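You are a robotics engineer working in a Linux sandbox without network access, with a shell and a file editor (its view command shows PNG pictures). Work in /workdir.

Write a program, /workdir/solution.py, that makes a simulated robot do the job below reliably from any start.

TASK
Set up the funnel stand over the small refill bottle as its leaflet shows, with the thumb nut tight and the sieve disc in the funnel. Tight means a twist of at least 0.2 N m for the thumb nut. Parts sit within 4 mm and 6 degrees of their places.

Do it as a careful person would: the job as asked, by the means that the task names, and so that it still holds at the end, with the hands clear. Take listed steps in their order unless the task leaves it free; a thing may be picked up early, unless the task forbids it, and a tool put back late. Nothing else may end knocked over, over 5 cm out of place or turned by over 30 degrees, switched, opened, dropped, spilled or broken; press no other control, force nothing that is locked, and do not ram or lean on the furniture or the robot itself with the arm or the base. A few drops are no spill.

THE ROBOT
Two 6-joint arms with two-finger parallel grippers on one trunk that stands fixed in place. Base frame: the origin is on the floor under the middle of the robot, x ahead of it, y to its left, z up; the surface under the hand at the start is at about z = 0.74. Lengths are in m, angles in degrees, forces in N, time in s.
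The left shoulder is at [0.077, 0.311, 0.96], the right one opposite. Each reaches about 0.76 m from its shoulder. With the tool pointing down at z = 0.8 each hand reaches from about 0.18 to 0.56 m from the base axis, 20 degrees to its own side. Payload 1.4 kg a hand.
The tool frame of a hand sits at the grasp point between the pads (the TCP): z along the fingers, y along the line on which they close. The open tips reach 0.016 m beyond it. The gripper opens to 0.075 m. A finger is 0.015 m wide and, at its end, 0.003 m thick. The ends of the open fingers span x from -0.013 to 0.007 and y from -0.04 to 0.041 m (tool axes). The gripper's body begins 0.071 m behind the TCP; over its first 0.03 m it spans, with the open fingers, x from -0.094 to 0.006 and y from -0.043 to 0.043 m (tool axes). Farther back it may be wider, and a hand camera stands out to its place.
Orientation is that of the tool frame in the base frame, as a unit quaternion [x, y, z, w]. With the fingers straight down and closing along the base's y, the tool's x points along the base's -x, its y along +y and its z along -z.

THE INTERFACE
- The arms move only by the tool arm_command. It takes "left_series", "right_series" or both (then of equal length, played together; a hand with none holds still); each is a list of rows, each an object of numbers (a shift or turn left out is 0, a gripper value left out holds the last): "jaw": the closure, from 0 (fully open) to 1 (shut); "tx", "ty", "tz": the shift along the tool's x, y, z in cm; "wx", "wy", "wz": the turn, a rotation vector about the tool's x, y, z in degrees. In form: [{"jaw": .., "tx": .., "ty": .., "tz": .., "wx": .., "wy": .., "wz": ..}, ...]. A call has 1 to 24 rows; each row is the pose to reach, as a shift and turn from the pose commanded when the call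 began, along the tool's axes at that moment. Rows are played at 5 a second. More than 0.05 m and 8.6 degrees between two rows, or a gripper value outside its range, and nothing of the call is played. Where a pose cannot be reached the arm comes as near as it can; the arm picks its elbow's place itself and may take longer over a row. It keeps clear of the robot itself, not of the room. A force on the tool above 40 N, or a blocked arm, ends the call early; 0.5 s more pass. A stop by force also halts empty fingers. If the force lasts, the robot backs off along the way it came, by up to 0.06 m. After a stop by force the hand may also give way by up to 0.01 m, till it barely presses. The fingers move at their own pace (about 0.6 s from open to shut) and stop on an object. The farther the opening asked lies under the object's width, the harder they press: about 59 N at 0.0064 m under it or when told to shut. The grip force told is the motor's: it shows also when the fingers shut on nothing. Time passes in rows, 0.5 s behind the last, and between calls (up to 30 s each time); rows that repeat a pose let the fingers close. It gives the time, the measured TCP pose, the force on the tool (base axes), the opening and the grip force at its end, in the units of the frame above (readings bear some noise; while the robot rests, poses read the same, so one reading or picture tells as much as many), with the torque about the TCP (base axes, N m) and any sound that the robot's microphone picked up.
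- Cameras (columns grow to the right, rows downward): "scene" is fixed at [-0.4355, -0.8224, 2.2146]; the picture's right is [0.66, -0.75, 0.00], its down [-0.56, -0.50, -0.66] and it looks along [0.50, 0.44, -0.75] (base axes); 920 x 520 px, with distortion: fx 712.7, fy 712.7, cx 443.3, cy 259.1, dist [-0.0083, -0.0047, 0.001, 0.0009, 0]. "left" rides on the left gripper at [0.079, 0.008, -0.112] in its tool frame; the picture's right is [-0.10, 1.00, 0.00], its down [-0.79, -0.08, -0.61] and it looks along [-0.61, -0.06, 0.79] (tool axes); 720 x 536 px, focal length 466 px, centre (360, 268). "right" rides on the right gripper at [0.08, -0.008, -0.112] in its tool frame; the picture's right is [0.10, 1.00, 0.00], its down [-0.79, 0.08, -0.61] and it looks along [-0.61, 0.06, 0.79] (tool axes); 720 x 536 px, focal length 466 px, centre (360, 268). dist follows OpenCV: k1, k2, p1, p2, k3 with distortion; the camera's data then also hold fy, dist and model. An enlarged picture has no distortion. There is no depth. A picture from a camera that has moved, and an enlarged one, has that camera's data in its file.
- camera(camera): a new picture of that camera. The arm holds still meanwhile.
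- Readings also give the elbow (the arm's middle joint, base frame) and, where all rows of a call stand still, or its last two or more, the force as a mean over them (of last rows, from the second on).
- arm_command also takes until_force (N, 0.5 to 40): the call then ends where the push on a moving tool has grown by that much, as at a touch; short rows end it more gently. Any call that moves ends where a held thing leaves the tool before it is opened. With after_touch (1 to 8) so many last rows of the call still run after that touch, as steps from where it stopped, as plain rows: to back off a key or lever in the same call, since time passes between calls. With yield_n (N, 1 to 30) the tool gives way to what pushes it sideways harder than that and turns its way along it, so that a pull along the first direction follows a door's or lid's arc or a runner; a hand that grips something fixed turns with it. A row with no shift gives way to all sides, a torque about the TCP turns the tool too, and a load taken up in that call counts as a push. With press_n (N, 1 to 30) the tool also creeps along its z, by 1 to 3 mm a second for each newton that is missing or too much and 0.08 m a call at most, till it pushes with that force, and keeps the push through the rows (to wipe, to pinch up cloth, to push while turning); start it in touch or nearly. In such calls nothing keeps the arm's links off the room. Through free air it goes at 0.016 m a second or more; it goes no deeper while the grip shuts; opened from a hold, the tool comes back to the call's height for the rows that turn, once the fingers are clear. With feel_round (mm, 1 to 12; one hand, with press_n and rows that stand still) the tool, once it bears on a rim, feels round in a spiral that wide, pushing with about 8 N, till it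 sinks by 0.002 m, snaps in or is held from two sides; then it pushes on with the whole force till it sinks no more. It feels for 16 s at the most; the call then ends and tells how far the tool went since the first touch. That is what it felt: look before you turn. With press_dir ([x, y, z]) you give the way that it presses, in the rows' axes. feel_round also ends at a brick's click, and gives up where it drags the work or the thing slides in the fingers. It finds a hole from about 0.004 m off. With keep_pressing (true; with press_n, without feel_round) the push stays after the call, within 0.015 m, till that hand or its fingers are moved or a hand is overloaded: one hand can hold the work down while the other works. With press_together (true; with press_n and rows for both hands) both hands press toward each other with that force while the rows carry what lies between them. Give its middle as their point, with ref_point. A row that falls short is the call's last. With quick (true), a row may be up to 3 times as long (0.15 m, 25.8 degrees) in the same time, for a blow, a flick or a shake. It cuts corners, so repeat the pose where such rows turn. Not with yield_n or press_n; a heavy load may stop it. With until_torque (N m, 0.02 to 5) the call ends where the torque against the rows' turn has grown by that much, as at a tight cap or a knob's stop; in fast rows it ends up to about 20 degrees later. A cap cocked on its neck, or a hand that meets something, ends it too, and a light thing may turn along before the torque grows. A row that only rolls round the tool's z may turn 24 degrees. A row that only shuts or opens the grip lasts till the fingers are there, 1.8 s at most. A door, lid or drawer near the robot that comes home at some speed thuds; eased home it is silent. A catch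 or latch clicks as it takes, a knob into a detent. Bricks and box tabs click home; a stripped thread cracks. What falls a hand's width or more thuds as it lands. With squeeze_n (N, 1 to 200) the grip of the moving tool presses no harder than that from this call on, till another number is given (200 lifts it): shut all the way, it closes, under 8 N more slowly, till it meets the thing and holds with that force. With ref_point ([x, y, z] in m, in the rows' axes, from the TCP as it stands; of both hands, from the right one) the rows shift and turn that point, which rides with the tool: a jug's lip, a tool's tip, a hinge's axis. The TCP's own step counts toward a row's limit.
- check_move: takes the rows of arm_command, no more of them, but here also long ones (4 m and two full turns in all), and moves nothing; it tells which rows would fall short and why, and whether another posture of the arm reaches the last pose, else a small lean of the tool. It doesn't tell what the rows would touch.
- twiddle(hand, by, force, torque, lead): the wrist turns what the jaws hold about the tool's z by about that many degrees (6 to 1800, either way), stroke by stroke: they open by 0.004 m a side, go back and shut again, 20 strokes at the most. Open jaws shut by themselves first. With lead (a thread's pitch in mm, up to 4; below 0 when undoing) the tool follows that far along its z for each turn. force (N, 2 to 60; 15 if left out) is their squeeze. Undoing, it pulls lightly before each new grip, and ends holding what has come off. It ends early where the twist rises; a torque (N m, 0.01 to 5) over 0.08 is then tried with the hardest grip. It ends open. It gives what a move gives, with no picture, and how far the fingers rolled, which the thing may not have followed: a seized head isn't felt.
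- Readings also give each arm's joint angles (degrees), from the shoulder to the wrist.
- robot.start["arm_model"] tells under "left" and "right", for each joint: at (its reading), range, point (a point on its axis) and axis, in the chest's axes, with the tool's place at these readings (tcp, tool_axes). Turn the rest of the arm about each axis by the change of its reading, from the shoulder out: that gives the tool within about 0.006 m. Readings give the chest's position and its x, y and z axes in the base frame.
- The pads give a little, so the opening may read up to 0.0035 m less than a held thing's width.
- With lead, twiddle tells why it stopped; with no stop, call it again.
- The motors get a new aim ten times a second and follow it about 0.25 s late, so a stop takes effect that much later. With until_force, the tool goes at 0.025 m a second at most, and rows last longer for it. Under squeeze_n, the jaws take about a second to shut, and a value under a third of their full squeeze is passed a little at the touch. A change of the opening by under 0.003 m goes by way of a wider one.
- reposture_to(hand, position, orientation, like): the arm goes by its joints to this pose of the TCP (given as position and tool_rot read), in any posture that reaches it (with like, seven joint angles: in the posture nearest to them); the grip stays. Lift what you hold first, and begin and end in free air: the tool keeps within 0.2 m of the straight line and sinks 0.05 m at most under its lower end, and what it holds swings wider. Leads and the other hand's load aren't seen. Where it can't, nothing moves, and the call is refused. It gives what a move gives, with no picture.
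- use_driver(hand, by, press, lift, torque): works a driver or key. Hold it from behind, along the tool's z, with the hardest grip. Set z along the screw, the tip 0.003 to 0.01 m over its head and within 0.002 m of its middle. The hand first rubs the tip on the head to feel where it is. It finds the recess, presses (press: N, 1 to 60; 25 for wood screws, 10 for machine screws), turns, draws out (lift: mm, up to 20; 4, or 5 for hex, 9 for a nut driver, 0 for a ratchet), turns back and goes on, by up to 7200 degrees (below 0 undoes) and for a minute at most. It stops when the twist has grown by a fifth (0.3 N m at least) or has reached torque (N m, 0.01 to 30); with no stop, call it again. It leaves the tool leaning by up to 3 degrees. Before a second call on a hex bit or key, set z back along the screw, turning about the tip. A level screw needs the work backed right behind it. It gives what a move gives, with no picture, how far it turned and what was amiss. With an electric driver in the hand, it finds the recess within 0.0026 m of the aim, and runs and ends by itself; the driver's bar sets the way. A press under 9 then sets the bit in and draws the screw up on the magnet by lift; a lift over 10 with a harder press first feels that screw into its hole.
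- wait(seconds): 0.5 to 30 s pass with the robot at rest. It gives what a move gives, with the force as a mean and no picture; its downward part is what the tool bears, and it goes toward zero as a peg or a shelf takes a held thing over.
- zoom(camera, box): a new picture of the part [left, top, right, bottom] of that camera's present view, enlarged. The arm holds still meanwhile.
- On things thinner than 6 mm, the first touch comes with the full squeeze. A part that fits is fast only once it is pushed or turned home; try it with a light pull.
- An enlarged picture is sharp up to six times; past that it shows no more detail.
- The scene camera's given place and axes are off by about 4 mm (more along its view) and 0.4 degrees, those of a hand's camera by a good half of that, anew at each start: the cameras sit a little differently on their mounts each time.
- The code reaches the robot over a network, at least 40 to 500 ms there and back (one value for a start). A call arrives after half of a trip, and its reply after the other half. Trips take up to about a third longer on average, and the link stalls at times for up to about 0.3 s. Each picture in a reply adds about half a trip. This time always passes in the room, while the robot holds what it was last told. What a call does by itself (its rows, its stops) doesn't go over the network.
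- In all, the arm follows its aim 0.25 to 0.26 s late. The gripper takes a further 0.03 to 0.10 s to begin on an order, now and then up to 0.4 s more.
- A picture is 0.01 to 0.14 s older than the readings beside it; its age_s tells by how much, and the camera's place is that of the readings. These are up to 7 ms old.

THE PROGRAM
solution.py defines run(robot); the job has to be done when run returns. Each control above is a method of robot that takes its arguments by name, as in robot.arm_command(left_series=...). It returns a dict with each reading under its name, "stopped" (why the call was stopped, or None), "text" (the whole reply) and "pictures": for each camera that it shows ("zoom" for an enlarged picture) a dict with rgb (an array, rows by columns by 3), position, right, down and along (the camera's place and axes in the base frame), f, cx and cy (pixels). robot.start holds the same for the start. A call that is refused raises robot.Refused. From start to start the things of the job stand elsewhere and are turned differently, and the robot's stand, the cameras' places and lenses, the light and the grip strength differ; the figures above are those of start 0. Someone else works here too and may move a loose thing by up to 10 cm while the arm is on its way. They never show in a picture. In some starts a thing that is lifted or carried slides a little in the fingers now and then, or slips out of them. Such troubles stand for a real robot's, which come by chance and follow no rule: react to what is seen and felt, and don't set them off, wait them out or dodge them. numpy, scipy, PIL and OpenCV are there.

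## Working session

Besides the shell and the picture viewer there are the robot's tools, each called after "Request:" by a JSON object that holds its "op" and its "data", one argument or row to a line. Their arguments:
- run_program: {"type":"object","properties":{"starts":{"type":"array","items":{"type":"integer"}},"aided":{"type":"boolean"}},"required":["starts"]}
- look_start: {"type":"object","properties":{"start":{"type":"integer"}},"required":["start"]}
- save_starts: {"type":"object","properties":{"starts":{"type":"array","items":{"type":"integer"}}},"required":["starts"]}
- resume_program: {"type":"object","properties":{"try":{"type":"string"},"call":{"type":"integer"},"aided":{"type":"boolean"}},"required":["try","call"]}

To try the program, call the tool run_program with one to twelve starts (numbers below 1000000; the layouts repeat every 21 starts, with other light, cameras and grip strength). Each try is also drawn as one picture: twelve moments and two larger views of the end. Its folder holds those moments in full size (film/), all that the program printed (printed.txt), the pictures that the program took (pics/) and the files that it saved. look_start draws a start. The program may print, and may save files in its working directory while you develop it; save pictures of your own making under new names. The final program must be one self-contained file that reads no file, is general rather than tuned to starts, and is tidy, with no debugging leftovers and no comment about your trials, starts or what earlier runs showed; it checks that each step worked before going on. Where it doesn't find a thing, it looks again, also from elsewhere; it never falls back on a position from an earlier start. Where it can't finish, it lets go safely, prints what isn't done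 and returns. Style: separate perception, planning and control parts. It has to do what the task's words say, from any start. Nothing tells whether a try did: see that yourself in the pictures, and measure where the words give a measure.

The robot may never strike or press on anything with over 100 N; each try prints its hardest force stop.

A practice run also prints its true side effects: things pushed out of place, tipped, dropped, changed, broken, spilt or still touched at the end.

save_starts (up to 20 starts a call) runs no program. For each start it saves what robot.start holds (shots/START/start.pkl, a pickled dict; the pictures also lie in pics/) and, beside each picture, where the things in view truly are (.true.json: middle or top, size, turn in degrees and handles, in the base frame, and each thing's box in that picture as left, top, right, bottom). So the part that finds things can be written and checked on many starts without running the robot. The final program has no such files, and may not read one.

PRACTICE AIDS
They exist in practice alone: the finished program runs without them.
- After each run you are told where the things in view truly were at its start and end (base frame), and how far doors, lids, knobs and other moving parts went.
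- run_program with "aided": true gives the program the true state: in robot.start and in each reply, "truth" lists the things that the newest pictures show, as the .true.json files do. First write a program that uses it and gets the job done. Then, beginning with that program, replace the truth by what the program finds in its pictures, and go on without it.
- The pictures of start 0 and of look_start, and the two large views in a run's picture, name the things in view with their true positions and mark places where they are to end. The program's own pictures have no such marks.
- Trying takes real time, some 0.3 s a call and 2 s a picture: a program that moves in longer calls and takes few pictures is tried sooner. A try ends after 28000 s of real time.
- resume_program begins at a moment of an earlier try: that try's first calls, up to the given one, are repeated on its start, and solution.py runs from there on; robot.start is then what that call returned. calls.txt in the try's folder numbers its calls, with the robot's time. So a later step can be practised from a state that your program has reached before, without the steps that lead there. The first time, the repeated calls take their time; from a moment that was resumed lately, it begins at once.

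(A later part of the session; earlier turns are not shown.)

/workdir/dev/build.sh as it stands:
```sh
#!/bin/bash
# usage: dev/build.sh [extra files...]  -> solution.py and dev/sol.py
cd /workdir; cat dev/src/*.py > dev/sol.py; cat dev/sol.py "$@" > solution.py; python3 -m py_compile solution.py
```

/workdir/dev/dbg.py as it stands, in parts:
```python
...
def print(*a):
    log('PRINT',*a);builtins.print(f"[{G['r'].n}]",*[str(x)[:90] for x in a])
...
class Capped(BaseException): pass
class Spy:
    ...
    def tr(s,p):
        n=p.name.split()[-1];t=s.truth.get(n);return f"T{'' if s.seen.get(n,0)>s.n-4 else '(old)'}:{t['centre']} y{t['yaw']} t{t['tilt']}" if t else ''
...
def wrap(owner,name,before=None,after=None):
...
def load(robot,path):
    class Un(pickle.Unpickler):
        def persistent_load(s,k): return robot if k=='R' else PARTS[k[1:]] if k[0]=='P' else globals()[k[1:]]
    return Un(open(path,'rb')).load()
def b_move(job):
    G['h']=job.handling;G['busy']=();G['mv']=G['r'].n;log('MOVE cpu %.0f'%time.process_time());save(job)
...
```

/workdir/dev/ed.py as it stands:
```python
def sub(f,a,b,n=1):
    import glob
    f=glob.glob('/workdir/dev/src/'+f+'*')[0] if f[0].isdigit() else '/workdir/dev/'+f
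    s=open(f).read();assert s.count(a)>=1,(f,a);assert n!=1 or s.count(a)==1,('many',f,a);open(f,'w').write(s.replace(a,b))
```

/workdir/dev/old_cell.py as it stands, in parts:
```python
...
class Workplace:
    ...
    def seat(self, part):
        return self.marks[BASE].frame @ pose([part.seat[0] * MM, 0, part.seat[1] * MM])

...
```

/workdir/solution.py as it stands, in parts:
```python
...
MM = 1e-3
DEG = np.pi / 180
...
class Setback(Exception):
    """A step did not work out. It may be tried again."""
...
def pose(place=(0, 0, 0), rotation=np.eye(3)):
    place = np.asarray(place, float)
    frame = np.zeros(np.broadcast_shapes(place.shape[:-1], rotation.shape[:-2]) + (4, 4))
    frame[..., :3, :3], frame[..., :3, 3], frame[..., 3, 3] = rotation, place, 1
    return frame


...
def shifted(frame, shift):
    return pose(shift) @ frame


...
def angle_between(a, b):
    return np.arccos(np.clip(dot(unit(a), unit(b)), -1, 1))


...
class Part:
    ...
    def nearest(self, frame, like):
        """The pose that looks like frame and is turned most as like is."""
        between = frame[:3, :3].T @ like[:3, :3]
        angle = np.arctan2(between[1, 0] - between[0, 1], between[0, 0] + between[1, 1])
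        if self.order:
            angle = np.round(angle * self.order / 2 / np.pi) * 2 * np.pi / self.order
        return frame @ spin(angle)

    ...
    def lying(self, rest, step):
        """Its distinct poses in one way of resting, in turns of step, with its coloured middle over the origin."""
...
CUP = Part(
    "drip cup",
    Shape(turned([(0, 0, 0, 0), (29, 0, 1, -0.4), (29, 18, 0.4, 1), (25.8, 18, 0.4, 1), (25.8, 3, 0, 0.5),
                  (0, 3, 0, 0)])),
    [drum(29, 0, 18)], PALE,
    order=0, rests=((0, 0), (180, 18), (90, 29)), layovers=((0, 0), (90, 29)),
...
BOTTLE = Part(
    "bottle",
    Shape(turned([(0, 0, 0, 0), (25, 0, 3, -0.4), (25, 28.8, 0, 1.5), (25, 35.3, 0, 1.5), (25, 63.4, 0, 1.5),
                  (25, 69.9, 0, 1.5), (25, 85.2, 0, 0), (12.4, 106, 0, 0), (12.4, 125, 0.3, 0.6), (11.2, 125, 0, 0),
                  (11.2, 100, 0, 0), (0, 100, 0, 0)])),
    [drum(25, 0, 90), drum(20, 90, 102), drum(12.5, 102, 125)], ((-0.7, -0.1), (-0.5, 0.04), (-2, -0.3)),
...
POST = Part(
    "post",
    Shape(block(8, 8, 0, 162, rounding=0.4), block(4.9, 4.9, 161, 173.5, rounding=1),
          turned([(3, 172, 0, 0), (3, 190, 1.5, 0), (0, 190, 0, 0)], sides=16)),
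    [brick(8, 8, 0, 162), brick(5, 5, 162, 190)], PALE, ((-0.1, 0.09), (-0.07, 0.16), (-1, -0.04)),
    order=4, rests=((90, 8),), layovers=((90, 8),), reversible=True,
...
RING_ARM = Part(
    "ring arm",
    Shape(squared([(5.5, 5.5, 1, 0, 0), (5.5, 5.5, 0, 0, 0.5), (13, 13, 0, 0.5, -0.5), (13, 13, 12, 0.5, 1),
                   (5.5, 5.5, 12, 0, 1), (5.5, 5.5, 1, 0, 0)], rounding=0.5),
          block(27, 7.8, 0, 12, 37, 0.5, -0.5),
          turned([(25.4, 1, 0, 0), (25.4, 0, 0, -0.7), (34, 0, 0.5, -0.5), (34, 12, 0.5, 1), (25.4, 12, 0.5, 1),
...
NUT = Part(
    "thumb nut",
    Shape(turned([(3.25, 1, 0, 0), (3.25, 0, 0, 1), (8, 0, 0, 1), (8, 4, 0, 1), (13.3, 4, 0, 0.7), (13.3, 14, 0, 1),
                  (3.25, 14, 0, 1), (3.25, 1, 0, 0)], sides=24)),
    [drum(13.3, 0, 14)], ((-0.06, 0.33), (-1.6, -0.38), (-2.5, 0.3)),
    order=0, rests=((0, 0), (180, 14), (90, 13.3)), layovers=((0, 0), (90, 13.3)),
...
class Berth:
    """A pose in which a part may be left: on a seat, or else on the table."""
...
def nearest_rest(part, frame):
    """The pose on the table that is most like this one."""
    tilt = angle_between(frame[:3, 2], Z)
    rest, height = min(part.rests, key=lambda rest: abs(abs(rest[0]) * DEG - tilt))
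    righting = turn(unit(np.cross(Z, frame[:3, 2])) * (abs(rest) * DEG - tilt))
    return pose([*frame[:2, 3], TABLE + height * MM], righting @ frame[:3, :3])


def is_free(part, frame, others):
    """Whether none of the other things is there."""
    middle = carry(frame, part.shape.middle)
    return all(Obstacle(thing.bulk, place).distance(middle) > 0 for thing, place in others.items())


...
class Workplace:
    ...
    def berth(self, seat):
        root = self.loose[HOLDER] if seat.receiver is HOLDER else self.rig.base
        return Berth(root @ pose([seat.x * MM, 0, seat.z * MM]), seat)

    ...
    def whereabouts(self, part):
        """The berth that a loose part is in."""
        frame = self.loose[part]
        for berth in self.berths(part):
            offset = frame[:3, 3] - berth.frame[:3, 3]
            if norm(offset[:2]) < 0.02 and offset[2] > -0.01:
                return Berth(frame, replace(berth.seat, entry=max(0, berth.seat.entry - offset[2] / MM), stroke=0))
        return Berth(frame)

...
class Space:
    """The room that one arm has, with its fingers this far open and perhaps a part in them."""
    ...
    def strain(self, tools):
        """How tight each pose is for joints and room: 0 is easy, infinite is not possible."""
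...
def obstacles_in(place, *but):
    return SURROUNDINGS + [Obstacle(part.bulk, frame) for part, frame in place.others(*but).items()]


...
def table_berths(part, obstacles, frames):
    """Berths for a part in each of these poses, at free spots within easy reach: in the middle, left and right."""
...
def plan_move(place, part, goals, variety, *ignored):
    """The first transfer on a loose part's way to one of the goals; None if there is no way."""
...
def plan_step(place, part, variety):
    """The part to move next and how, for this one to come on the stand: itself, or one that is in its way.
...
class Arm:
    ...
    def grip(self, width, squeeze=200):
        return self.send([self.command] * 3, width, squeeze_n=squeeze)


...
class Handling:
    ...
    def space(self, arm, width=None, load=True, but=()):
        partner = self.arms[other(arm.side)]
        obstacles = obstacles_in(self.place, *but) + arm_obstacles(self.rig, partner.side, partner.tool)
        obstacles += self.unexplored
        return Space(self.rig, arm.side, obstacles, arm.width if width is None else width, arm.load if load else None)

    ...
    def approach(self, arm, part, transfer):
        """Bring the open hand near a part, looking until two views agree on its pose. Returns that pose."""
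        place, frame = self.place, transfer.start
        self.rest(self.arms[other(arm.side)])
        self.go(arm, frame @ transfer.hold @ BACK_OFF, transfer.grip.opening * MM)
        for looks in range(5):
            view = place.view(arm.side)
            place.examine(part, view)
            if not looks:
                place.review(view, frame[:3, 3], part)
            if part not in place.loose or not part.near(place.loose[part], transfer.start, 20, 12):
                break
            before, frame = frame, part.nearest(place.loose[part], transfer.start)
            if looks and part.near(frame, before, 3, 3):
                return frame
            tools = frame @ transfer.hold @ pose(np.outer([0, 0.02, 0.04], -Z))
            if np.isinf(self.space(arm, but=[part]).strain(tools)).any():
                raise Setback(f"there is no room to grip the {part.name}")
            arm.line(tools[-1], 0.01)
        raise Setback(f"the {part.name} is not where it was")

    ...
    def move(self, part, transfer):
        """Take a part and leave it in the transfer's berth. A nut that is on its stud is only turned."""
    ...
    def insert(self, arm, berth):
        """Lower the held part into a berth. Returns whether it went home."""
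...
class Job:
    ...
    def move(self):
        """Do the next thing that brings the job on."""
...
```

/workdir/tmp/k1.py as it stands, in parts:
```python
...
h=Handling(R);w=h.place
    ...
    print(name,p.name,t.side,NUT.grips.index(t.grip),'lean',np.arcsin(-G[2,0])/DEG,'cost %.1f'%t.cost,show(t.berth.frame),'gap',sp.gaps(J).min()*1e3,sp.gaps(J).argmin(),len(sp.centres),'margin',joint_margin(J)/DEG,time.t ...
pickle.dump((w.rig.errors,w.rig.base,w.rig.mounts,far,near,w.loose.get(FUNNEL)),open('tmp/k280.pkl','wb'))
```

```bash
cd /workdir; grep -l "TAKE thumb nut [a-z]* 1 " runs/*/log.txt; for f in $(grep -l "TAKE thumb nut [a-z]* 1 " runs/*/log.txt | tail -4); do echo == $f; grep -n "TAKE thumb nut\|PRINT\|examine thumb\| screwed" $f | cut -c1-230 | head -24; done; echo; grep -h -B1 "no room to grip" runs/0[45]*/log.txt | cut -c1-220 | head -30; grep -c "no room" runs/04[89]*/printed.txt runs/05*/printed.txt | grep -v ":0"
```

```text
runs/032_start1/log.txt
runs/034_start13/log.txt
runs/035_start20/log.txt
runs/035_start5/log.txt
runs/035_start7/log.txt
runs/035_start8/log.txt
runs/038_start124/log.txt
runs/047_start332/log.txt
runs/050_start334/log.txt
== runs/035_start8/log.txt
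124:[211 488s] TAKE thumb nut right 0 lean 30 cost 0.1 -> post
125:[216 504s]  examine thumb nut 0.87/1.00 0.92/1.00 0.52/1.00 ('at', [286.0, 118.0, 742.0], 'tilt', 0, 'd', [-3.7, 4.6, 1.7, 0.2, 0.1, -0.0]) T:[0.3, 0.116, 0.747] y-37.0 t0 d46
126:[218 507s]  examine thumb nut 0.90/1.00 0.92/1.00 0.51/1.00 ('at', [287.0, 118.0, 742.0], 'tilt', 0, 'd', [0.6, -0.7, 0.8, 0.0, 0.0, -0.0]) T:[0.3, 0.116, 0.747] y-37.0 t0 d47
131:[228 524s] PRINT Setback: the thumb nut is no longer in the fingers.
136:[233 538s] PRINT Setback: there is no way to take the thumb nut.
141:[237 580s] TAKE thumb nut right 0 lean -5 cost 3.5 -> (array([ 0.3, -0.2,  0.8]), 90)
142:[242 612s]  examine thumb nut 0.00/0.00 0.00/0.00 0.00/0.00 NONE T:[0.202, 0.042, 0.747] y-76.0 t180 d49
143:[242 612s] PRINT Setback: the thumb nut is not where it was.
148:[247 630s] TAKE thumb nut right 0 lean -6 cost 3.9 -> (array([ 0.3, -0.2,  0.8]), 90)
149:[252 661s]  examine thumb nut 0.00/0.00 0.00/0.00 0.00/0.00 NONE T:[0.202, 0.042, 0.747] y-76.0 t180 d50
150:[252 661s] PRINT Setback: the thumb nut is not where it was.
155:[257 679s] TAKE thumb nut right 0 lean -12 cost 3.7 -> (array([ 0.3, -0.2,  0.8]), 90)
156:[261 708s]  examine thumb nut 0.71/0.89 0.77/0.88 0.67/0.85 ('at', [192.0, 39.0, 754.0], 'tilt', 180, 'd', [-11.4, -5.4, 0.1, 31.7, -80.9, -0.1]) T:[0.202, 0.042, 0.747] y-76.0 t180 d51
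157:[261 708s] PRINT Setback: the thumb nut is not where it was.
159:[261 708s] TAKE thumb nut right 1 lean 53 cost 10.0 -> (array([ 0.3, -0.2,  0.8]), 90)
160:[263 743s]  examine thumb nut 0.70/1.00 0.71/1.00 0.60/1.00 ('at', [186.0, 42.0, 756.0], 'tilt', 180, 'd', [-6.1, 2.4, 1.7, 0.0, 0.0, 0.0]) T:[0.202, 0.042, 0.747] y-76.0 t180 d52
161:[263 743s] PRINT Setback: there is no room to grip the thumb nut.
163:[263 743s] TAKE thumb nut right 1 lean 53 cost 10.6 -> (array([ 0.3, -0.2,  0.8]), 90)
164:[265 775s]  examine thumb nut 0.70/1.00 0.71/1.00 0.61/1.00 ('at', [189.0, 40.0, 758.0], 'tilt', 180, 'd', [3.0, -1.6, 1.9, -0.0, -0.0, -0.0]) T:[0.202, 0.042, 0.747] y-76.0 t180 d53
165:[265 775s] PRINT Setback: there is no room to grip the thumb nut.
167:[265 775s] TAKE thumb nut right 1 lean 53 cost 8.7 -> (array([ 0.3, -0.2,  0.8]), 90)
168:[267 806s]  examine thumb nut 0.67/1.00 0.71/1.00 0.59/1.00 ('at', [190.0, 39.0, 757.0], 'tilt', 180, 'd', [1.6, -1.2, -0.5, -0.0, 0.0, 0.0]) T:[0.202, 0.042, 0.747] y-76.0 t180 d54
169:[267 806s] PRINT Setback: there is no room to grip the thumb nut.
171:[267 806s] TAKE thumb nut left 1 lean -37 cost 7.5 -> (array([0.3, 0.1, 0.8]), 90)
== runs/038_start124/log.txt
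25:[56 223s] PRINT Setback: the drip cup is not where it was.
122:[217 567s] TAKE thumb nut right 1 lean 52 cost 6.8 -> (array([ 0.3, -0.2,  0.8]), 90)
123:[221 594s]  examine thumb nut 0.45/1.00 0.42/1.00 0.89/1.00 ('at', [228.0, -75.0, 741.0], 'tilt', 0, 'd', [6.5, -14.3, -15.3, -142.2, -110.0, 0.0]) T:[0.234, -0.074, 0.747] y-88.0 t0 d48
124:[221 594s] PRINT Setback: the thumb nut is not where it was.
126:[221 594s] TAKE thumb nut left 0 lean 30 cost 0.1 -> post
127:[226 613s]  examine thumb nut 0.89/1.00 0.90/1.00 0.54/1.00 ('at', [228.0, -80.0, 741.0], 'tilt', 0, 'd', [0.1, -4.7, 0.1, -0.1, -0.0, 0.0]) T:[0.234, -0.074, 0.747] y-88.0 t0 d49
128:[228 615s]  examine thumb nut 0.89/1.00 0.91/1.00 0.51/1.00 ('at', [228.0, -80.0, 741.0], 'tilt', 0, 'd', [0.3, 0.1, 0.2, -0.0, -0.0, 0.0]) T:[0.234, -0.074, 0.747] y-88.0 t0 d50
168:[406 1008s]  screwed True
182:[435 1067s] TAKE thumb nut left 0 lean 30 cost 0.1 -> post
183:[440 1084s]  examine thumb nut 0.85/1.00 0.90/1.00 0.44/1.00 ('at', [468.0, 10.0, 934.0], 'tilt', 0, 'd', [1.0, 0.5, 1.7, -0.2, -0.3, -0.0]) T:[0.47, 0.01, 0.94] y-56.0 t0 d63
184:[442 1086s]  examine thumb nut 0.83/1.00 0.85/1.00 0.43/1.00 ('at', [469.0, 12.0, 934.0], 'tilt', 0, 'd', [0.8, 2.1, 0.4, -0.1, 0.0, -0.0]) T:[0.47, 0.01, 0.94] y-56.0 t0 d64
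192:[464 1119s]  screwed True
243:[556 1325s] PRINT The funnel stand is set up.
== runs/047_start332/log.txt
74:[149 352s] PRINT Setback: the post slid off its grip.
135:[248 514s] TAKE thumb nut right 0 lean 30 cost 0.1 -> post
136:[253 532s]  examine thumb nut 0.91/1.00 0.91/1.00 0.52/1.00 ('at', [364.0, -58.0, 740.0], 'tilt', 0, 'd', [-1.7, -3.1, 0.2, -0.0, -0.1, 0.0]) T:[0.374, -0.054, 0.747] y-124.0 t0 d52
137:[255 534s]  examine thumb nut 0.92/1.00 0.92/1.00 0.53/1.00 ('at', [365.0, -58.0, 741.0], 'tilt', 0, 'd', [0.1, 0.5, 0.1, 0.0, -0.0, 0.0]) T:[0.374, -0.054, 0.747] y-124.0 t0 d53
141:[261 542s] PRINT Setback: the thumb nut is no longer in the fingers.
144:[270 574s]  examine thumb nut 0.76/1.00 0.76/1.00 0.72/1.00 ('at', [300.0, -76.0, 754.0], 'tilt', 180, 'd', [-1.0, 1.3, -0.0, -0.0, -0.0, -0.0]) T:[0.31, -0.075, 0.747] y0.0 t180 d55
147:[270 574s] TAKE thumb nut left 1 lean 52 cost 7.8 -> (array([0.3, 0.2, 0.8]), 90)
148:[274 601s]  examine thumb nut 0.77/1.00 0.77/1.00 0.59/1.00 ('at', [300.0, -77.0, 754.0], 'tilt', 180, 'd', [-0.1, -1.6, 0.1, -0.0, 0.0, 0.0]) T:[0.31, -0.075, 0.747] y0.0 t180 d56
149:[276 603s]  examine thumb nut 0.74/1.00 0.74/1.00 0.57/1.00 ('at', [301.0, -77.0, 754.0], 'tilt', 180, 'd', [0.6, 0.3, 0.3, -0.0, -0.0, 0.0]) T:[0.31, -0.075, 0.747] y0.0 t180 d57
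157:[298 635s]  examine thumb nut 0.79/1.00 0.81/1.00 0.53/1.00 ('at', [292.0, 247.0, 753.0], 'tilt', 90, 'd', [1.7, -0.5, 0.0, -0.0, 0.0, 0.2]) T:[0.298, 0.24, 0.753] y-179.0 t90 d60
159:[298 635s] TAKE thumb nut left 0 lean -22 cost 1.5 -> post
160:[301 645s]  examine thumb nut 0.88/1.00 0.89/1.00 0.58/1.00 ('at', [290.0, 248.0, 753.0], 'tilt', 90, 'd', [-1.3, 1.5, -0.0, 0.0, -0.0, -0.4]) T:[0.298, 0.24, 0.753] y-179.0 t90 d61
161:[303 647s]  examine thumb nut 0.85/1.00 0.87/1.00 0.72/1.00 ('at', [291.0, 249.0, 753.0], 'tilt', 90, 'd', [0.2, 0.6, -0.0, -0.0, -0.0, 0.7]) T:[0.298, 0.24, 0.753] y-179.0 t90 d62
202:[471 960s]  screwed True
216:[501 1009s] TAKE thumb nut right 0 lean 30 cost 0.1 -> post
217:[503 1012s]  examine thumb nut 0.86/1.00 0.89/1.00 0.49/1.00 ('at', [464.0, 8.0, 934.0], 'tilt', 0, 'd', [1.1, 0.6, 1.7, 0.1, -0.2, 0.0]) T:[0.47, 0.01, 0.94] y-158.0 t0 d79
218:[505 1014s]  examine thumb nut 0.86/1.00 0.86/1.00 0.48/1.00 ('at', [464.0, 8.0, 934.0], 'tilt', 0, 'd', [-0.6, -0.8, -0.1, 0.1, -0.1, 0.0]) T:[0.47, 0.01, 0.94] y-158.0 t0 d80
226:[524 1034s]  screwed True
277:[612 1196s] PRINT The funnel stand is set up.
== runs/050_start334/log.txt
24:[57 197s] PRINT Setback: the drip cup is not where it was.
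124:[218 464s] TAKE thumb nut right 1 lean 52 cost 6.9 -> (array([ 0.4, -0.2,  0.8]), 90)
125:[223 494s]  examine thumb nut 0.46/1.00 0.46/1.00 0.88/1.00 ('at', [234.0, -77.0, 739.0], 'tilt', 0, 'd', [6.0, -11.2, -16.3, -146.6, -104.1, 0.0]) T:[0.234, -0.074, 0.747] y-88.0 t0 d49
126:[223 494s] PRINT Setback: the thumb nut is not where it was.
128:[223 494s] TAKE thumb nut left 0 lean 30 cost 0.1 -> post
129:[228 510s]  examine thumb nut 0.84/1.00 0.87/1.00 0.52/1.00 ('at', [231.0, -73.0, 741.0], 'tilt', 0, 'd', [-2.9, 3.7, 1.0, 0.0, 0.0, -0.0]) T:[0.234, -0.074, 0.747] y-88.0 t0 d50
130:[230 512s]  examine thumb nut 0.87/1.00 0.88/1.00 0.48/1.00 ('at', [231.0, -73.0, 741.0], 'tilt', 0, 'd', [0.1, 0.5, 0.3, 0.0, -0.0, 0.0]) T:[0.234, -0.074, 0.747] y-88.0 t0 d51
169:[413 824s]  screwed True
183:[440 869s] TAKE thumb nut left 0 lean 30 cost 0.1 -> post
184:[445 884s]  examine thumb nut 0.82/1.00 0.88/1.00 0.45/1.00 ('at', [468.0, 9.0, 933.0], 'tilt', 0, 'd', [-1.0, -1.0, 1.4, -0.1, -0.2, -0.0]) T:[0.47, 0.01, 0.94] y-63.0 t0 d64
185:[447 885s]  examine thumb nut 0.85/1.00 0.88/1.00 0.42/1.00 ('at', [468.0, 9.0, 934.0], 'tilt', 0, 'd', [-0.5, 0.3, 0.2, -0.0, -0.0, 0.0]) T:[0.47, 0.01, 0.94] y-63.0 t0 d65
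193:[463 902s]  screwed True
279:[599 1144s] PRINT The funnel stand is set up.

[61 226s]  examine drip cup 0.24/1.00 0.65/1.00 0.40/1.00 ('at', [184.0, 363.0, 779.0], 'tilt', 104, 'd', [6.7, 7.5, 10.4, 0.3, 11.9, 0.8]) T:[0.415, -0.027, 0.749] y-71.0 t0 d3
[61 226s] PRINT Setback: there is no room to grip the drip cup.
runs/052_start280/printed.txt:7
runs/052_start283/printed.txt:1
```

```bash
cd /workdir; ls tmp/f[a-z].py; head -40 tmp/fr.py tmp/fa.py tmp/fb.py tmp/fc.py; sed -n '/^class Berth/,/^$/p;/^class Grip/,/^class /p' dev/src/20_parts.py | head -60; grep -n "def line" -A12 solution.py; grep -n "def settle" -A14 solution.py;  grep -n "def follow" -A30 solution.py
```

```text
tmp/fa.py
tmp/fb.py
tmp/fc.py
tmp/fd.py
tmp/fr.py
==> tmp/fr.py <==
import sys,re,ast,pickle
sys.path.insert(0,'dev')
from sol import *
np.set_printoptions(precision=2,suppress=True,linewidth=200)
ALL=[]
for s in (3,4,6,8,10,11,13,14,15,17):
    st=pickle.load(open(f'shots/{s}/start.pkl','rb'))
    cmd={sd:read_tool(st,sd) for sd in SIDES};prevq={}
    for l in open(f'runs/031_start{s}/raw.txt'):
        m=re.match(r"(\d+) (\w+) (\d+) (\{.*?\}) (\{.*?\}) (\[.*?\]) (\[.*?\]) (\[.*?\]) (\[.*?\]) (.*)",l)
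        n=int(m[1]);side=m[2];row=ast.literal_eval(m[4]);p=np.array(ast.literal_eval(m[6]));j=np.array(ast.literal_eval(m[7]))
        q=np.array([j[0],j[1],j[3],j[4],90-j[5],j[6]])*DEG
        T=chain(side,q)[2];T[:3,3]=p;q=joints_for(side,T)
        c0=joints_for(side,cmd[side])
        if 'now the measured' in l or 'out of reach' in l: cmd[side]=T;continue
        cmd[side]=cmd[side]@nudged(pose(),np.r_[[row[k]/100 for k in('tx','ty','tz')],[row[k]*DEG for k in('wx','wy','wz')]])
        c=joints_for(side,cmd[side])
        ALL.append((s,SIDES[side],n,int(m[3]),*((c-c0)/DEG),*((c-q)/DEG),*weight_torques(*chain(side,q)),*q/DEG,*(cmd[side][:3,3]-p)*1e3))
A=np.array(ALL);np.save('tmp/fr.npy',A)
for j in range(6):
    ok=(A[:,3]>=2)&(A[:,3]<=5)&(abs(A[:,4+j])>1.0)&(abs(A[:,10+j])<3)
    B=A[ok];sg=np.sign(B[:,4+j]);t=B[:,16+j];grp=np.unique(B[:,0]*10+B[:,1],return_inverse=True)[1]
    Gm=np.eye(grp.max()+1)[grp]
    F=np.c_[sg,sg*abs(t),Gm,Gm*t[:,None]];w=np.linalg.lstsq(F,B[:,10+j],rcond=1e-6)[0];r=B[:,10+j]-F@w
    print(j,len(B),'f0,f1',w[:2],'tau range',np.percentile(abs(t),[5,50,95]),'rms',r.std().round(2))
    F=np.c_[Gm*sg[:,None],Gm,Gm*t[:,None]];w=np.linalg.lstsq(F,B[:,10+j],rcond=1e-6)[0];print('   per arm',w[:Gm.shape[1]])

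==> tmp/fa.py <==

DROP_PARTS=lambda s:[(NUT,NUT),(POST,NUT),(NUT,NUT),(POST,NUT),(BOTTLE,NUT),(RING_ARM,NUT)][s%6]
DROP_TILT,STOP_AFTER,SEED=5,NUT,1

==> tmp/fb.py <==


# ---------------------------------------------------------------- development only: bad holds
START=int(os.getcwd().split('start')[-1]) if 'start' in os.getcwd() else 0
MODE=START%4;ST={'slid':False,'fail':{0:0,1:0,2:3,3:5}[MODE]}
def b_lift(h,arm):
    if arm.load.part is POST and not ST['slid'] and MODE<2:
        ST['slid']=True;ld,arm.load=arm.load,None
        up=(168-ld.grip.point[2])*MM;arm.grip(0.03);g=shifted(arm.tool,up*Z);arm.line(g);arm.settle(g);arm.grip(0);arm.load=ld
        ld.frame=inv(arm.tool)@shifted(arm.tool@ld.frame,-up/2*Z)
        if MODE==1: ld.frame=inv(arm.tool)@pivoted(arm.held,arm.tool[:3,3],arm.tool[:3,1]*13*DEG*(1 if START%8==1 else -1))
        log('FAULT slid',round(up*1e3),'w',arm.width)
wrap(Handling,'lift',b_lift)
def b_put(h,arm,berths):
    log('PUT',arm.load.part.name,len(berths))
    if arm.load.part is POST and ST['fail']:
        ST['fail']-=1;raise Setback('forced')
wrap(Handling,'put',b_put)
wrap(Handling,'set_down',lambda h,a:log('SET DOWN'))
def b_stop(job):
    if POST in job.place.mounted: print('STOP');raise Capped()
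wrap(Job,'move',b_stop)

==> tmp/fc.py <==


# ---------------------------------------------------------------- development only: bad holds
START=int(os.getcwd().split('start')[-1]) if 'start' in os.getcwd() else 0
MODE=START%4;ST={'armed':False,'done':MODE==3}
wrap(Handling,'lift',lambda h,arm:ST.update(armed=arm.load.part is POST and not ST['done']))
_line=Arm.line
def line(arm,goal,*a):
    if not ST['armed']: return _line(arm,goal,*a)
    ST.update(armed=False,done=True);ld,arm.load=arm.load,None
    up=([178,171,178][MODE]-ld.grip.point[2])*MM;arm.grip(0.03);g=shifted(arm.tool,up*Z);_line(arm,g);arm.settle(g);arm.grip(0);arm.load=ld
    _line(arm,shifted(arm.tool,[20,22,30][MODE]*MM*Z));log('FAULT slid',round(up*1e3),'w',arm.width)
Arm.line=line
class Grip:
    """A place where the pads can take a part."""
    point: tuple            # between the pads, in the part's frame
    width: float
    opening: float
    depth: float = 11       # how far that point lies beyond the TCP
    yaws: tuple = (0,)      # directions across the closing line, degrees
    cost: float = 0

    def fits(self, opening):
        """Whether shut fingers that read this opening, in metres, hold it."""
        return -5 < opening / MM - self.width < 2


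@dataclass(eq=False)
class Part:
class Berth:
    """A pose in which a part may be left: on a seat, or else on the table."""
    frame: np.ndarray
    seat: Seat = Seat(None, 0, 0, 0, 0)

1836:    def line(self, goal, step=0.015):
1837-        self.travel(straight(self.tool, goal, step))
1838-
1839-    def settle(self, goal, within=1.2 * MM, tries=5):
1840-        """Work against sag and friction until the tool is at its goal."""
1841-        for _ in range(tries):
1842-            if norm(self.miss(goal)[:3]) < within:
1843-                break
1844-            self.travel([goal])
1845-
1846-    def carry(self, frames, **options):
1847-        """Take the held part through poses. Returns why the arm stopped early, or None."""
1848-        return self.follow(np.asarray(frames) @ inv(self.load.frame), **options)
459:    def settled(self):
460-        """The pose that the part takes when it is let go."""
461-        return self.frame @ pose(rotation=turn(self.seat.sag * DEG * Y))
462-
463-
464-# ======================================================================================
465-# The robot's build
466-# ======================================================================================
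467-
468-SIDES = {"left": 1, "right": -1}
469-OPEN = 0.075
470-UPPER_ARM, FOREARM, WRIST_LINK, ELBOW_KINK = 0.264, 0.2522, 0.074, 13.76 * DEG
471-WRIST = np.array([-0.044, 0, -0.1663])
472-LOWEST_JOINTS = np.array([-145, -88, 20, -88, -88, -118]) * DEG
473-HIGHEST_JOINTS = np.array([145, 118, 175, 88, 88, 118]) * DEG
--
1839:    def settle(self, goal, within=1.2 * MM, tries=5):
1840-        """Work against sag and friction until the tool is at its goal."""
1841-        for _ in range(tries):
1842-            if norm(self.miss(goal)[:3]) < within:
1843-                break
1844-            self.travel([goal])
1845-
1846-    def carry(self, frames, **options):
1847-        """Take the held part through poses. Returns why the arm stopped early, or None."""
1848-        return self.follow(np.asarray(frames) @ inv(self.load.frame), **options)
1849-
1850-    def take(self, part, grip, origin):
1851-        """Note that the fingers have shut on a part, which centres it between them."""
1852-        frame = inv(self.tool) @ origin.frame
1853-        self.load = Load(part, grip, shifted(frame, -Y * carry(frame, np.array(grip.point) * MM)[1]), origin)
1801:    def follow(self, tools, width=None, push=None, **options):
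1802-        """Go through true poses. Returns why the arm stopped early, or None."""
1803-        commands, last = [], self.command
1804-        for command in self.commands_for(tools, push):
1805-            commands.extend(straight(last, command, 0.04, 8.4 * DEG))
1806-            last = command
1807-        for first in range(0, len(commands), 24):
1808-            stopped = self.send(commands[first:first + 24], width, **options)
1809-            if stopped:
1810-                return stopped
1811-        return None
1812-
1813-    def miss(self, goal):
1814-        """From the tool to a goal, measured at the foot of what it holds."""
1815-        held = self.load.frame if self.load else pose()
1816-        return gap(goal @ held, self.tool @ held)
1817-
1818-    def learn(self, goal, gain=0.6):
1819-        """Add to the command's lead what the tool, in free air, is off its goal."""
1820-        limit = np.r_[[0.025] * 3, [3 * DEG] * 3]
1821-        self.lead = np.clip(self.lead + gain * gap(goal, self.tool), -limit, limit)
1822-
1823-    def travel(self, tools, width=None):
1824-        """Go through free air. An arm that is held up backs off along its way."""
1825-        way = np.array([self.tool, *tools])
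1826-        stopped = self.follow(tools, width)
1827-        miss = gap(tools[-1], self.tool)
1828-        if stopped or norm(miss[:3]) > 0.025 or norm(miss[3:]) > 4 * DEG:
1829-            if not stopped:
1830-                reached = norm(way[:, :3, 3] - self.tool[:3, 3], axis=1).argmin()
1831-                self.follow(way[max(reached - 3, 0):][::-1])
```

```bash
cd /workdir; python3 - <<'E'
import sys;sys.path.insert(0,'dev')
from ed import sub
sub('32','''def is_free(part, frame, others):''','''def sinking(part, frame):
    """How deep in the table a measured pose lies, by errors of the readings."""
    return np.clip(nearest_rest(part, frame)[2, 3] - frame[2, 3], 0, 4 * MM)


def is_free(part, frame, others):''')
sub('40','''entry=max(0, berth.seat.entry - offset[2] / MM), stroke=0))
        return Berth(frame)''','''entry=max(0, berth.seat.entry - offset[2] / MM), stroke=0))
        return Berth(shifted(frame, sinking(part, frame) * Z))''')
sub('70','''            if np.isinf(self.space(arm, but=[part]).strain(tools)).any():''','''            if np.isinf(self.space(arm, but=[part]).strain(shifted(tools, (sinking(part, frame) + MM) * Z))).any():''')
import pickle,numpy as np
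errors,base,mounts,far,near,fun=pickle.load(open('tmp/k280.pkl','rb'))
L=lambda a:'np.array('+repr(np.round(a,7).tolist())+')'
open('tmp/fe.py','w').write('''

# ---------------------------------------------------------------- development only: the nut upside down
ST={'goal':180,'n':0,'resumed':False}
_init=Job.__init__
def init(job,robot):
    if robot.start['time']>1:
        ST['resumed']=True;pics={}
        for c in ('scene','left','right'):
            r=robot.camera(camera=c);pics[c]=r['pictures'][c]
        robot.start={**r,'pictures':pics}
    _init(job,robot)
Job.__init__=init
wrap(Workplace,'sight_base',None,lambda _,r,w,*v: ST['resumed'] and w.rig.base is not None and not w.mounted and w.mounted.extend([CUP,BOTTLE,POST,RING_ARM]))
def a_survey(_,r,h):
    if ST['resumed']:
        h.rig.errors={%s};h.rig.base=%s;h.rig.mounts={%s};h.place.loose[NUT]=%s
wrap(Handling,'survey',None,a_survey)
_move=Job.move;RNG=np.random.default_rng()
def hmove(job):
    pl=job.place
    if ST['resumed'] or job.handling.unexplored or pl.missing or any(a.load for a in job.arms): return _move(job)
    b_move(job)
    tilt=angle_between(pl.loose[NUT][:3,2],Z)/DEG
    if ST['goal']==180 and tilt>160: ST['goal']=0;print('UPSIDE DOWN',G['r'].tr(NUT))
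    elif ST['goal']==0 and tilt<20:
        ST['n']+=1;ST['goal']=180;print('RIGHTED',G['r'].tr(NUT))
        if ST['n']==2 or G['r'].n>230: raise Capped()
    if G['r'].n>340: raise Capped()
    frames=NUT.lying((180,14) if ST['goal'] else (0,0),30*DEG)
    berths=table_berths(NUT,obstacles_in(pl,NUT),frames)
    if ST['goal'] and tilt>20:
        k=RNG.integers(len(berths)//len(frames));berths=berths[k*len(frames):(k+1)*len(frames)]
    t=plan_move(pl,NUT,berths,0.4*np.clip(job.setbacks-1,0,8));job.last_place=pl.loose[NUT][:3,3]
    if t is None:
        del pl.loose[NUT];raise Setback('no way')
    job.handling.move(NUT,t)
Job.move=hmove
'''%(','.join(f"'{k}':{L(v)}" for k,v in errors.items()),L(base),','.join(f"'{k}':{L(v)}" for k,v in mounts.items()),L(far)))
E
dev/build.sh; diff tmp/solution_052.py solution.py; awk 'length>120' solution.py; grep -n "^def unit" -A4 solution.py; grep -n "^def shifted" -A6 solution.py; grep -n "    def lying" -A10 solution.py; grep -n whereabouts solution.py
cat >> tmp/k1.py <<'E'
w.loose[NUT]=near;p,t=plan_step(w,NUT,0);fr=NUT.nearest(near,t.start)
tools=fr@t.hold@pose(np.outer([0,.02,.04],-Z));sp=Space(w.rig,t.side,obstacles_in(w,NUT),t.grip.opening*MM)
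print(sinking(NUT,fr),sp.strain(tools),sp.strain(shifted(tools,(sinking(NUT,fr)+MM)*Z)))
E
sed -i "s/for name,T in((.far.,far),(.near.,near),(.near at rest.,nearest_rest(NUT,near))):/for name,T in(('near',near),):/" tmp/k1.py; timeout 300 python3 tmp/k1.py | tail -3
dev/build.sh dev/dbg.py tmp/fe.py
```

```text
881a882,886
> def sinking(part, frame):
>     """How deep in the table a measured pose lies, by errors of the readings."""
>     return np.clip(nearest_rest(part, frame)[2, 3] - frame[2, 3], 0, 4 * MM)
> 
> 
1109c1114
<         return Berth(frame)
---
>         return Berth(shifted(frame, sinking(part, frame) * Z))
2129c2134
<             if np.isinf(self.space(arm, but=[part]).strain(tools)).any():
---
>             if np.isinf(self.space(arm, but=[part]).strain(shifted(tools, (sinking(part, frame) + MM) * Z))).any():
75:def unit(vectors):
76-    return vectors / (norm(vectors, axis=-1, keepdims=True) + 1e-15)
77-
78-
79-def dot(a, b):
55:def shifted(frame, shift):
56-    return pose(shift) @ frame
57-
58-
59-def nudged(frame, change):
60-    return pose(frame[:3, 3] + change[..., :3], turn(change[..., 3:]) @ frame[:3, :3])
61-
309:    def lying(self, rest, step):
310-        """Its distinct poses in one way of resting, in turns of step, with its coloured middle over the origin."""
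311-        tilt, height = rest
312-        frame = pose([0, 0, TABLE + height * MM], turn(tilt * DEG * Y))
313-        frame[:2, 3] -= carry(frame, (self.patch or self.shape).middle)[:2]
314-        period = 2 * np.pi if tilt % 180 else 2 * np.pi / self.order if self.order else step
315-        return spin(np.arange(0, period - step / 2, step)) @ frame
316-
317-
318-def drum(radius, bottom, top, x=0):
319-    return x, bottom, top, radius, radius, radius
1107:    def whereabouts(self, part):
1697:    start, obstacles = place.whereabouts(part), obstacles_in(place, part, *ignored)
2154:        arm.take(part, grip, replace(self.place.whereabouts(part), frame=frame))
236 near (array([ 431.1, -213.8,  752.9]), np.float64(180.0)) eye [ 260.9 -126.9  799.8]
near thumb nut right 1 lean 52.48275725210568 cost 7.8 (array([ 326.5, -253.9,  753.3]), np.float64(90.0)) gap 0.6108326592617619 7 102 margin [38.3] 31.750391960144043
0.0010802575264453607 [inf  0.  0.] [1.6 0.  0. ]
```

Request:
{"op": "resume_program", "data": {
  "try": "052_start280",
  "call": 216,
  "aided": true
}}

```text
start 280: the program ran to its end; ended at 530 s after 3 calls; force stops 0; side effects: none; picture: runs/054_start280/film.png
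truly, at the start (base frame, m): drip cup middle [0.312, -0.021, 0.749], turned -117.0 degrees; small refill bottle middle [0.349, -0.147, 0.802], turned 163.0 degrees; square post middle [0.553, 0.151, 0.849], turned -69.0 degrees; ring arm middle [0.306, 0.188, 0.746], turned 78.0 degrees; small orange funnel middle [0.575, -0.043, 0.779], turned -15.0 degrees; sieve disc middle [0.49, -0.375, 0.755], turned 71.0 degrees; thumb nut middle [0.346, -0.245, 0.747], turned 113.0 degrees; funnel stand base middle [0.47, -0.05, 0.774], turned -90.0 degrees; funnel holder middle [0.535, 0.197, 0.78], turned -69.0 degrees
truly, at the end (base frame, m): drip cup middle [0.47, -0.085, 0.767], turned -177.0 degrees; small refill bottle middle [0.47, -0.084, 0.823], turned 104.0 degrees; square post middle [0.47, 0.009, 0.853], turned -90.0 degrees; ring arm middle [0.47, -0.049, 0.923], turned -90.0 degrees; small orange funnel middle [0.575, -0.043, 0.779], turned -15.0 degrees; sieve disc middle [0.49, -0.375, 0.755], turned 71.0 degrees; thumb nut middle [0.43, -0.211, 0.747], turned 82.0 degrees; funnel holder middle [0.534, 0.197, 0.78], turned -69.0 degrees
[3] ution.py", line 2593, in init
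    _init(job,robot)
    ~~~~~^^^^^^^^^^^
  File "solution.p
calls 3 time 0 cpu 1
```

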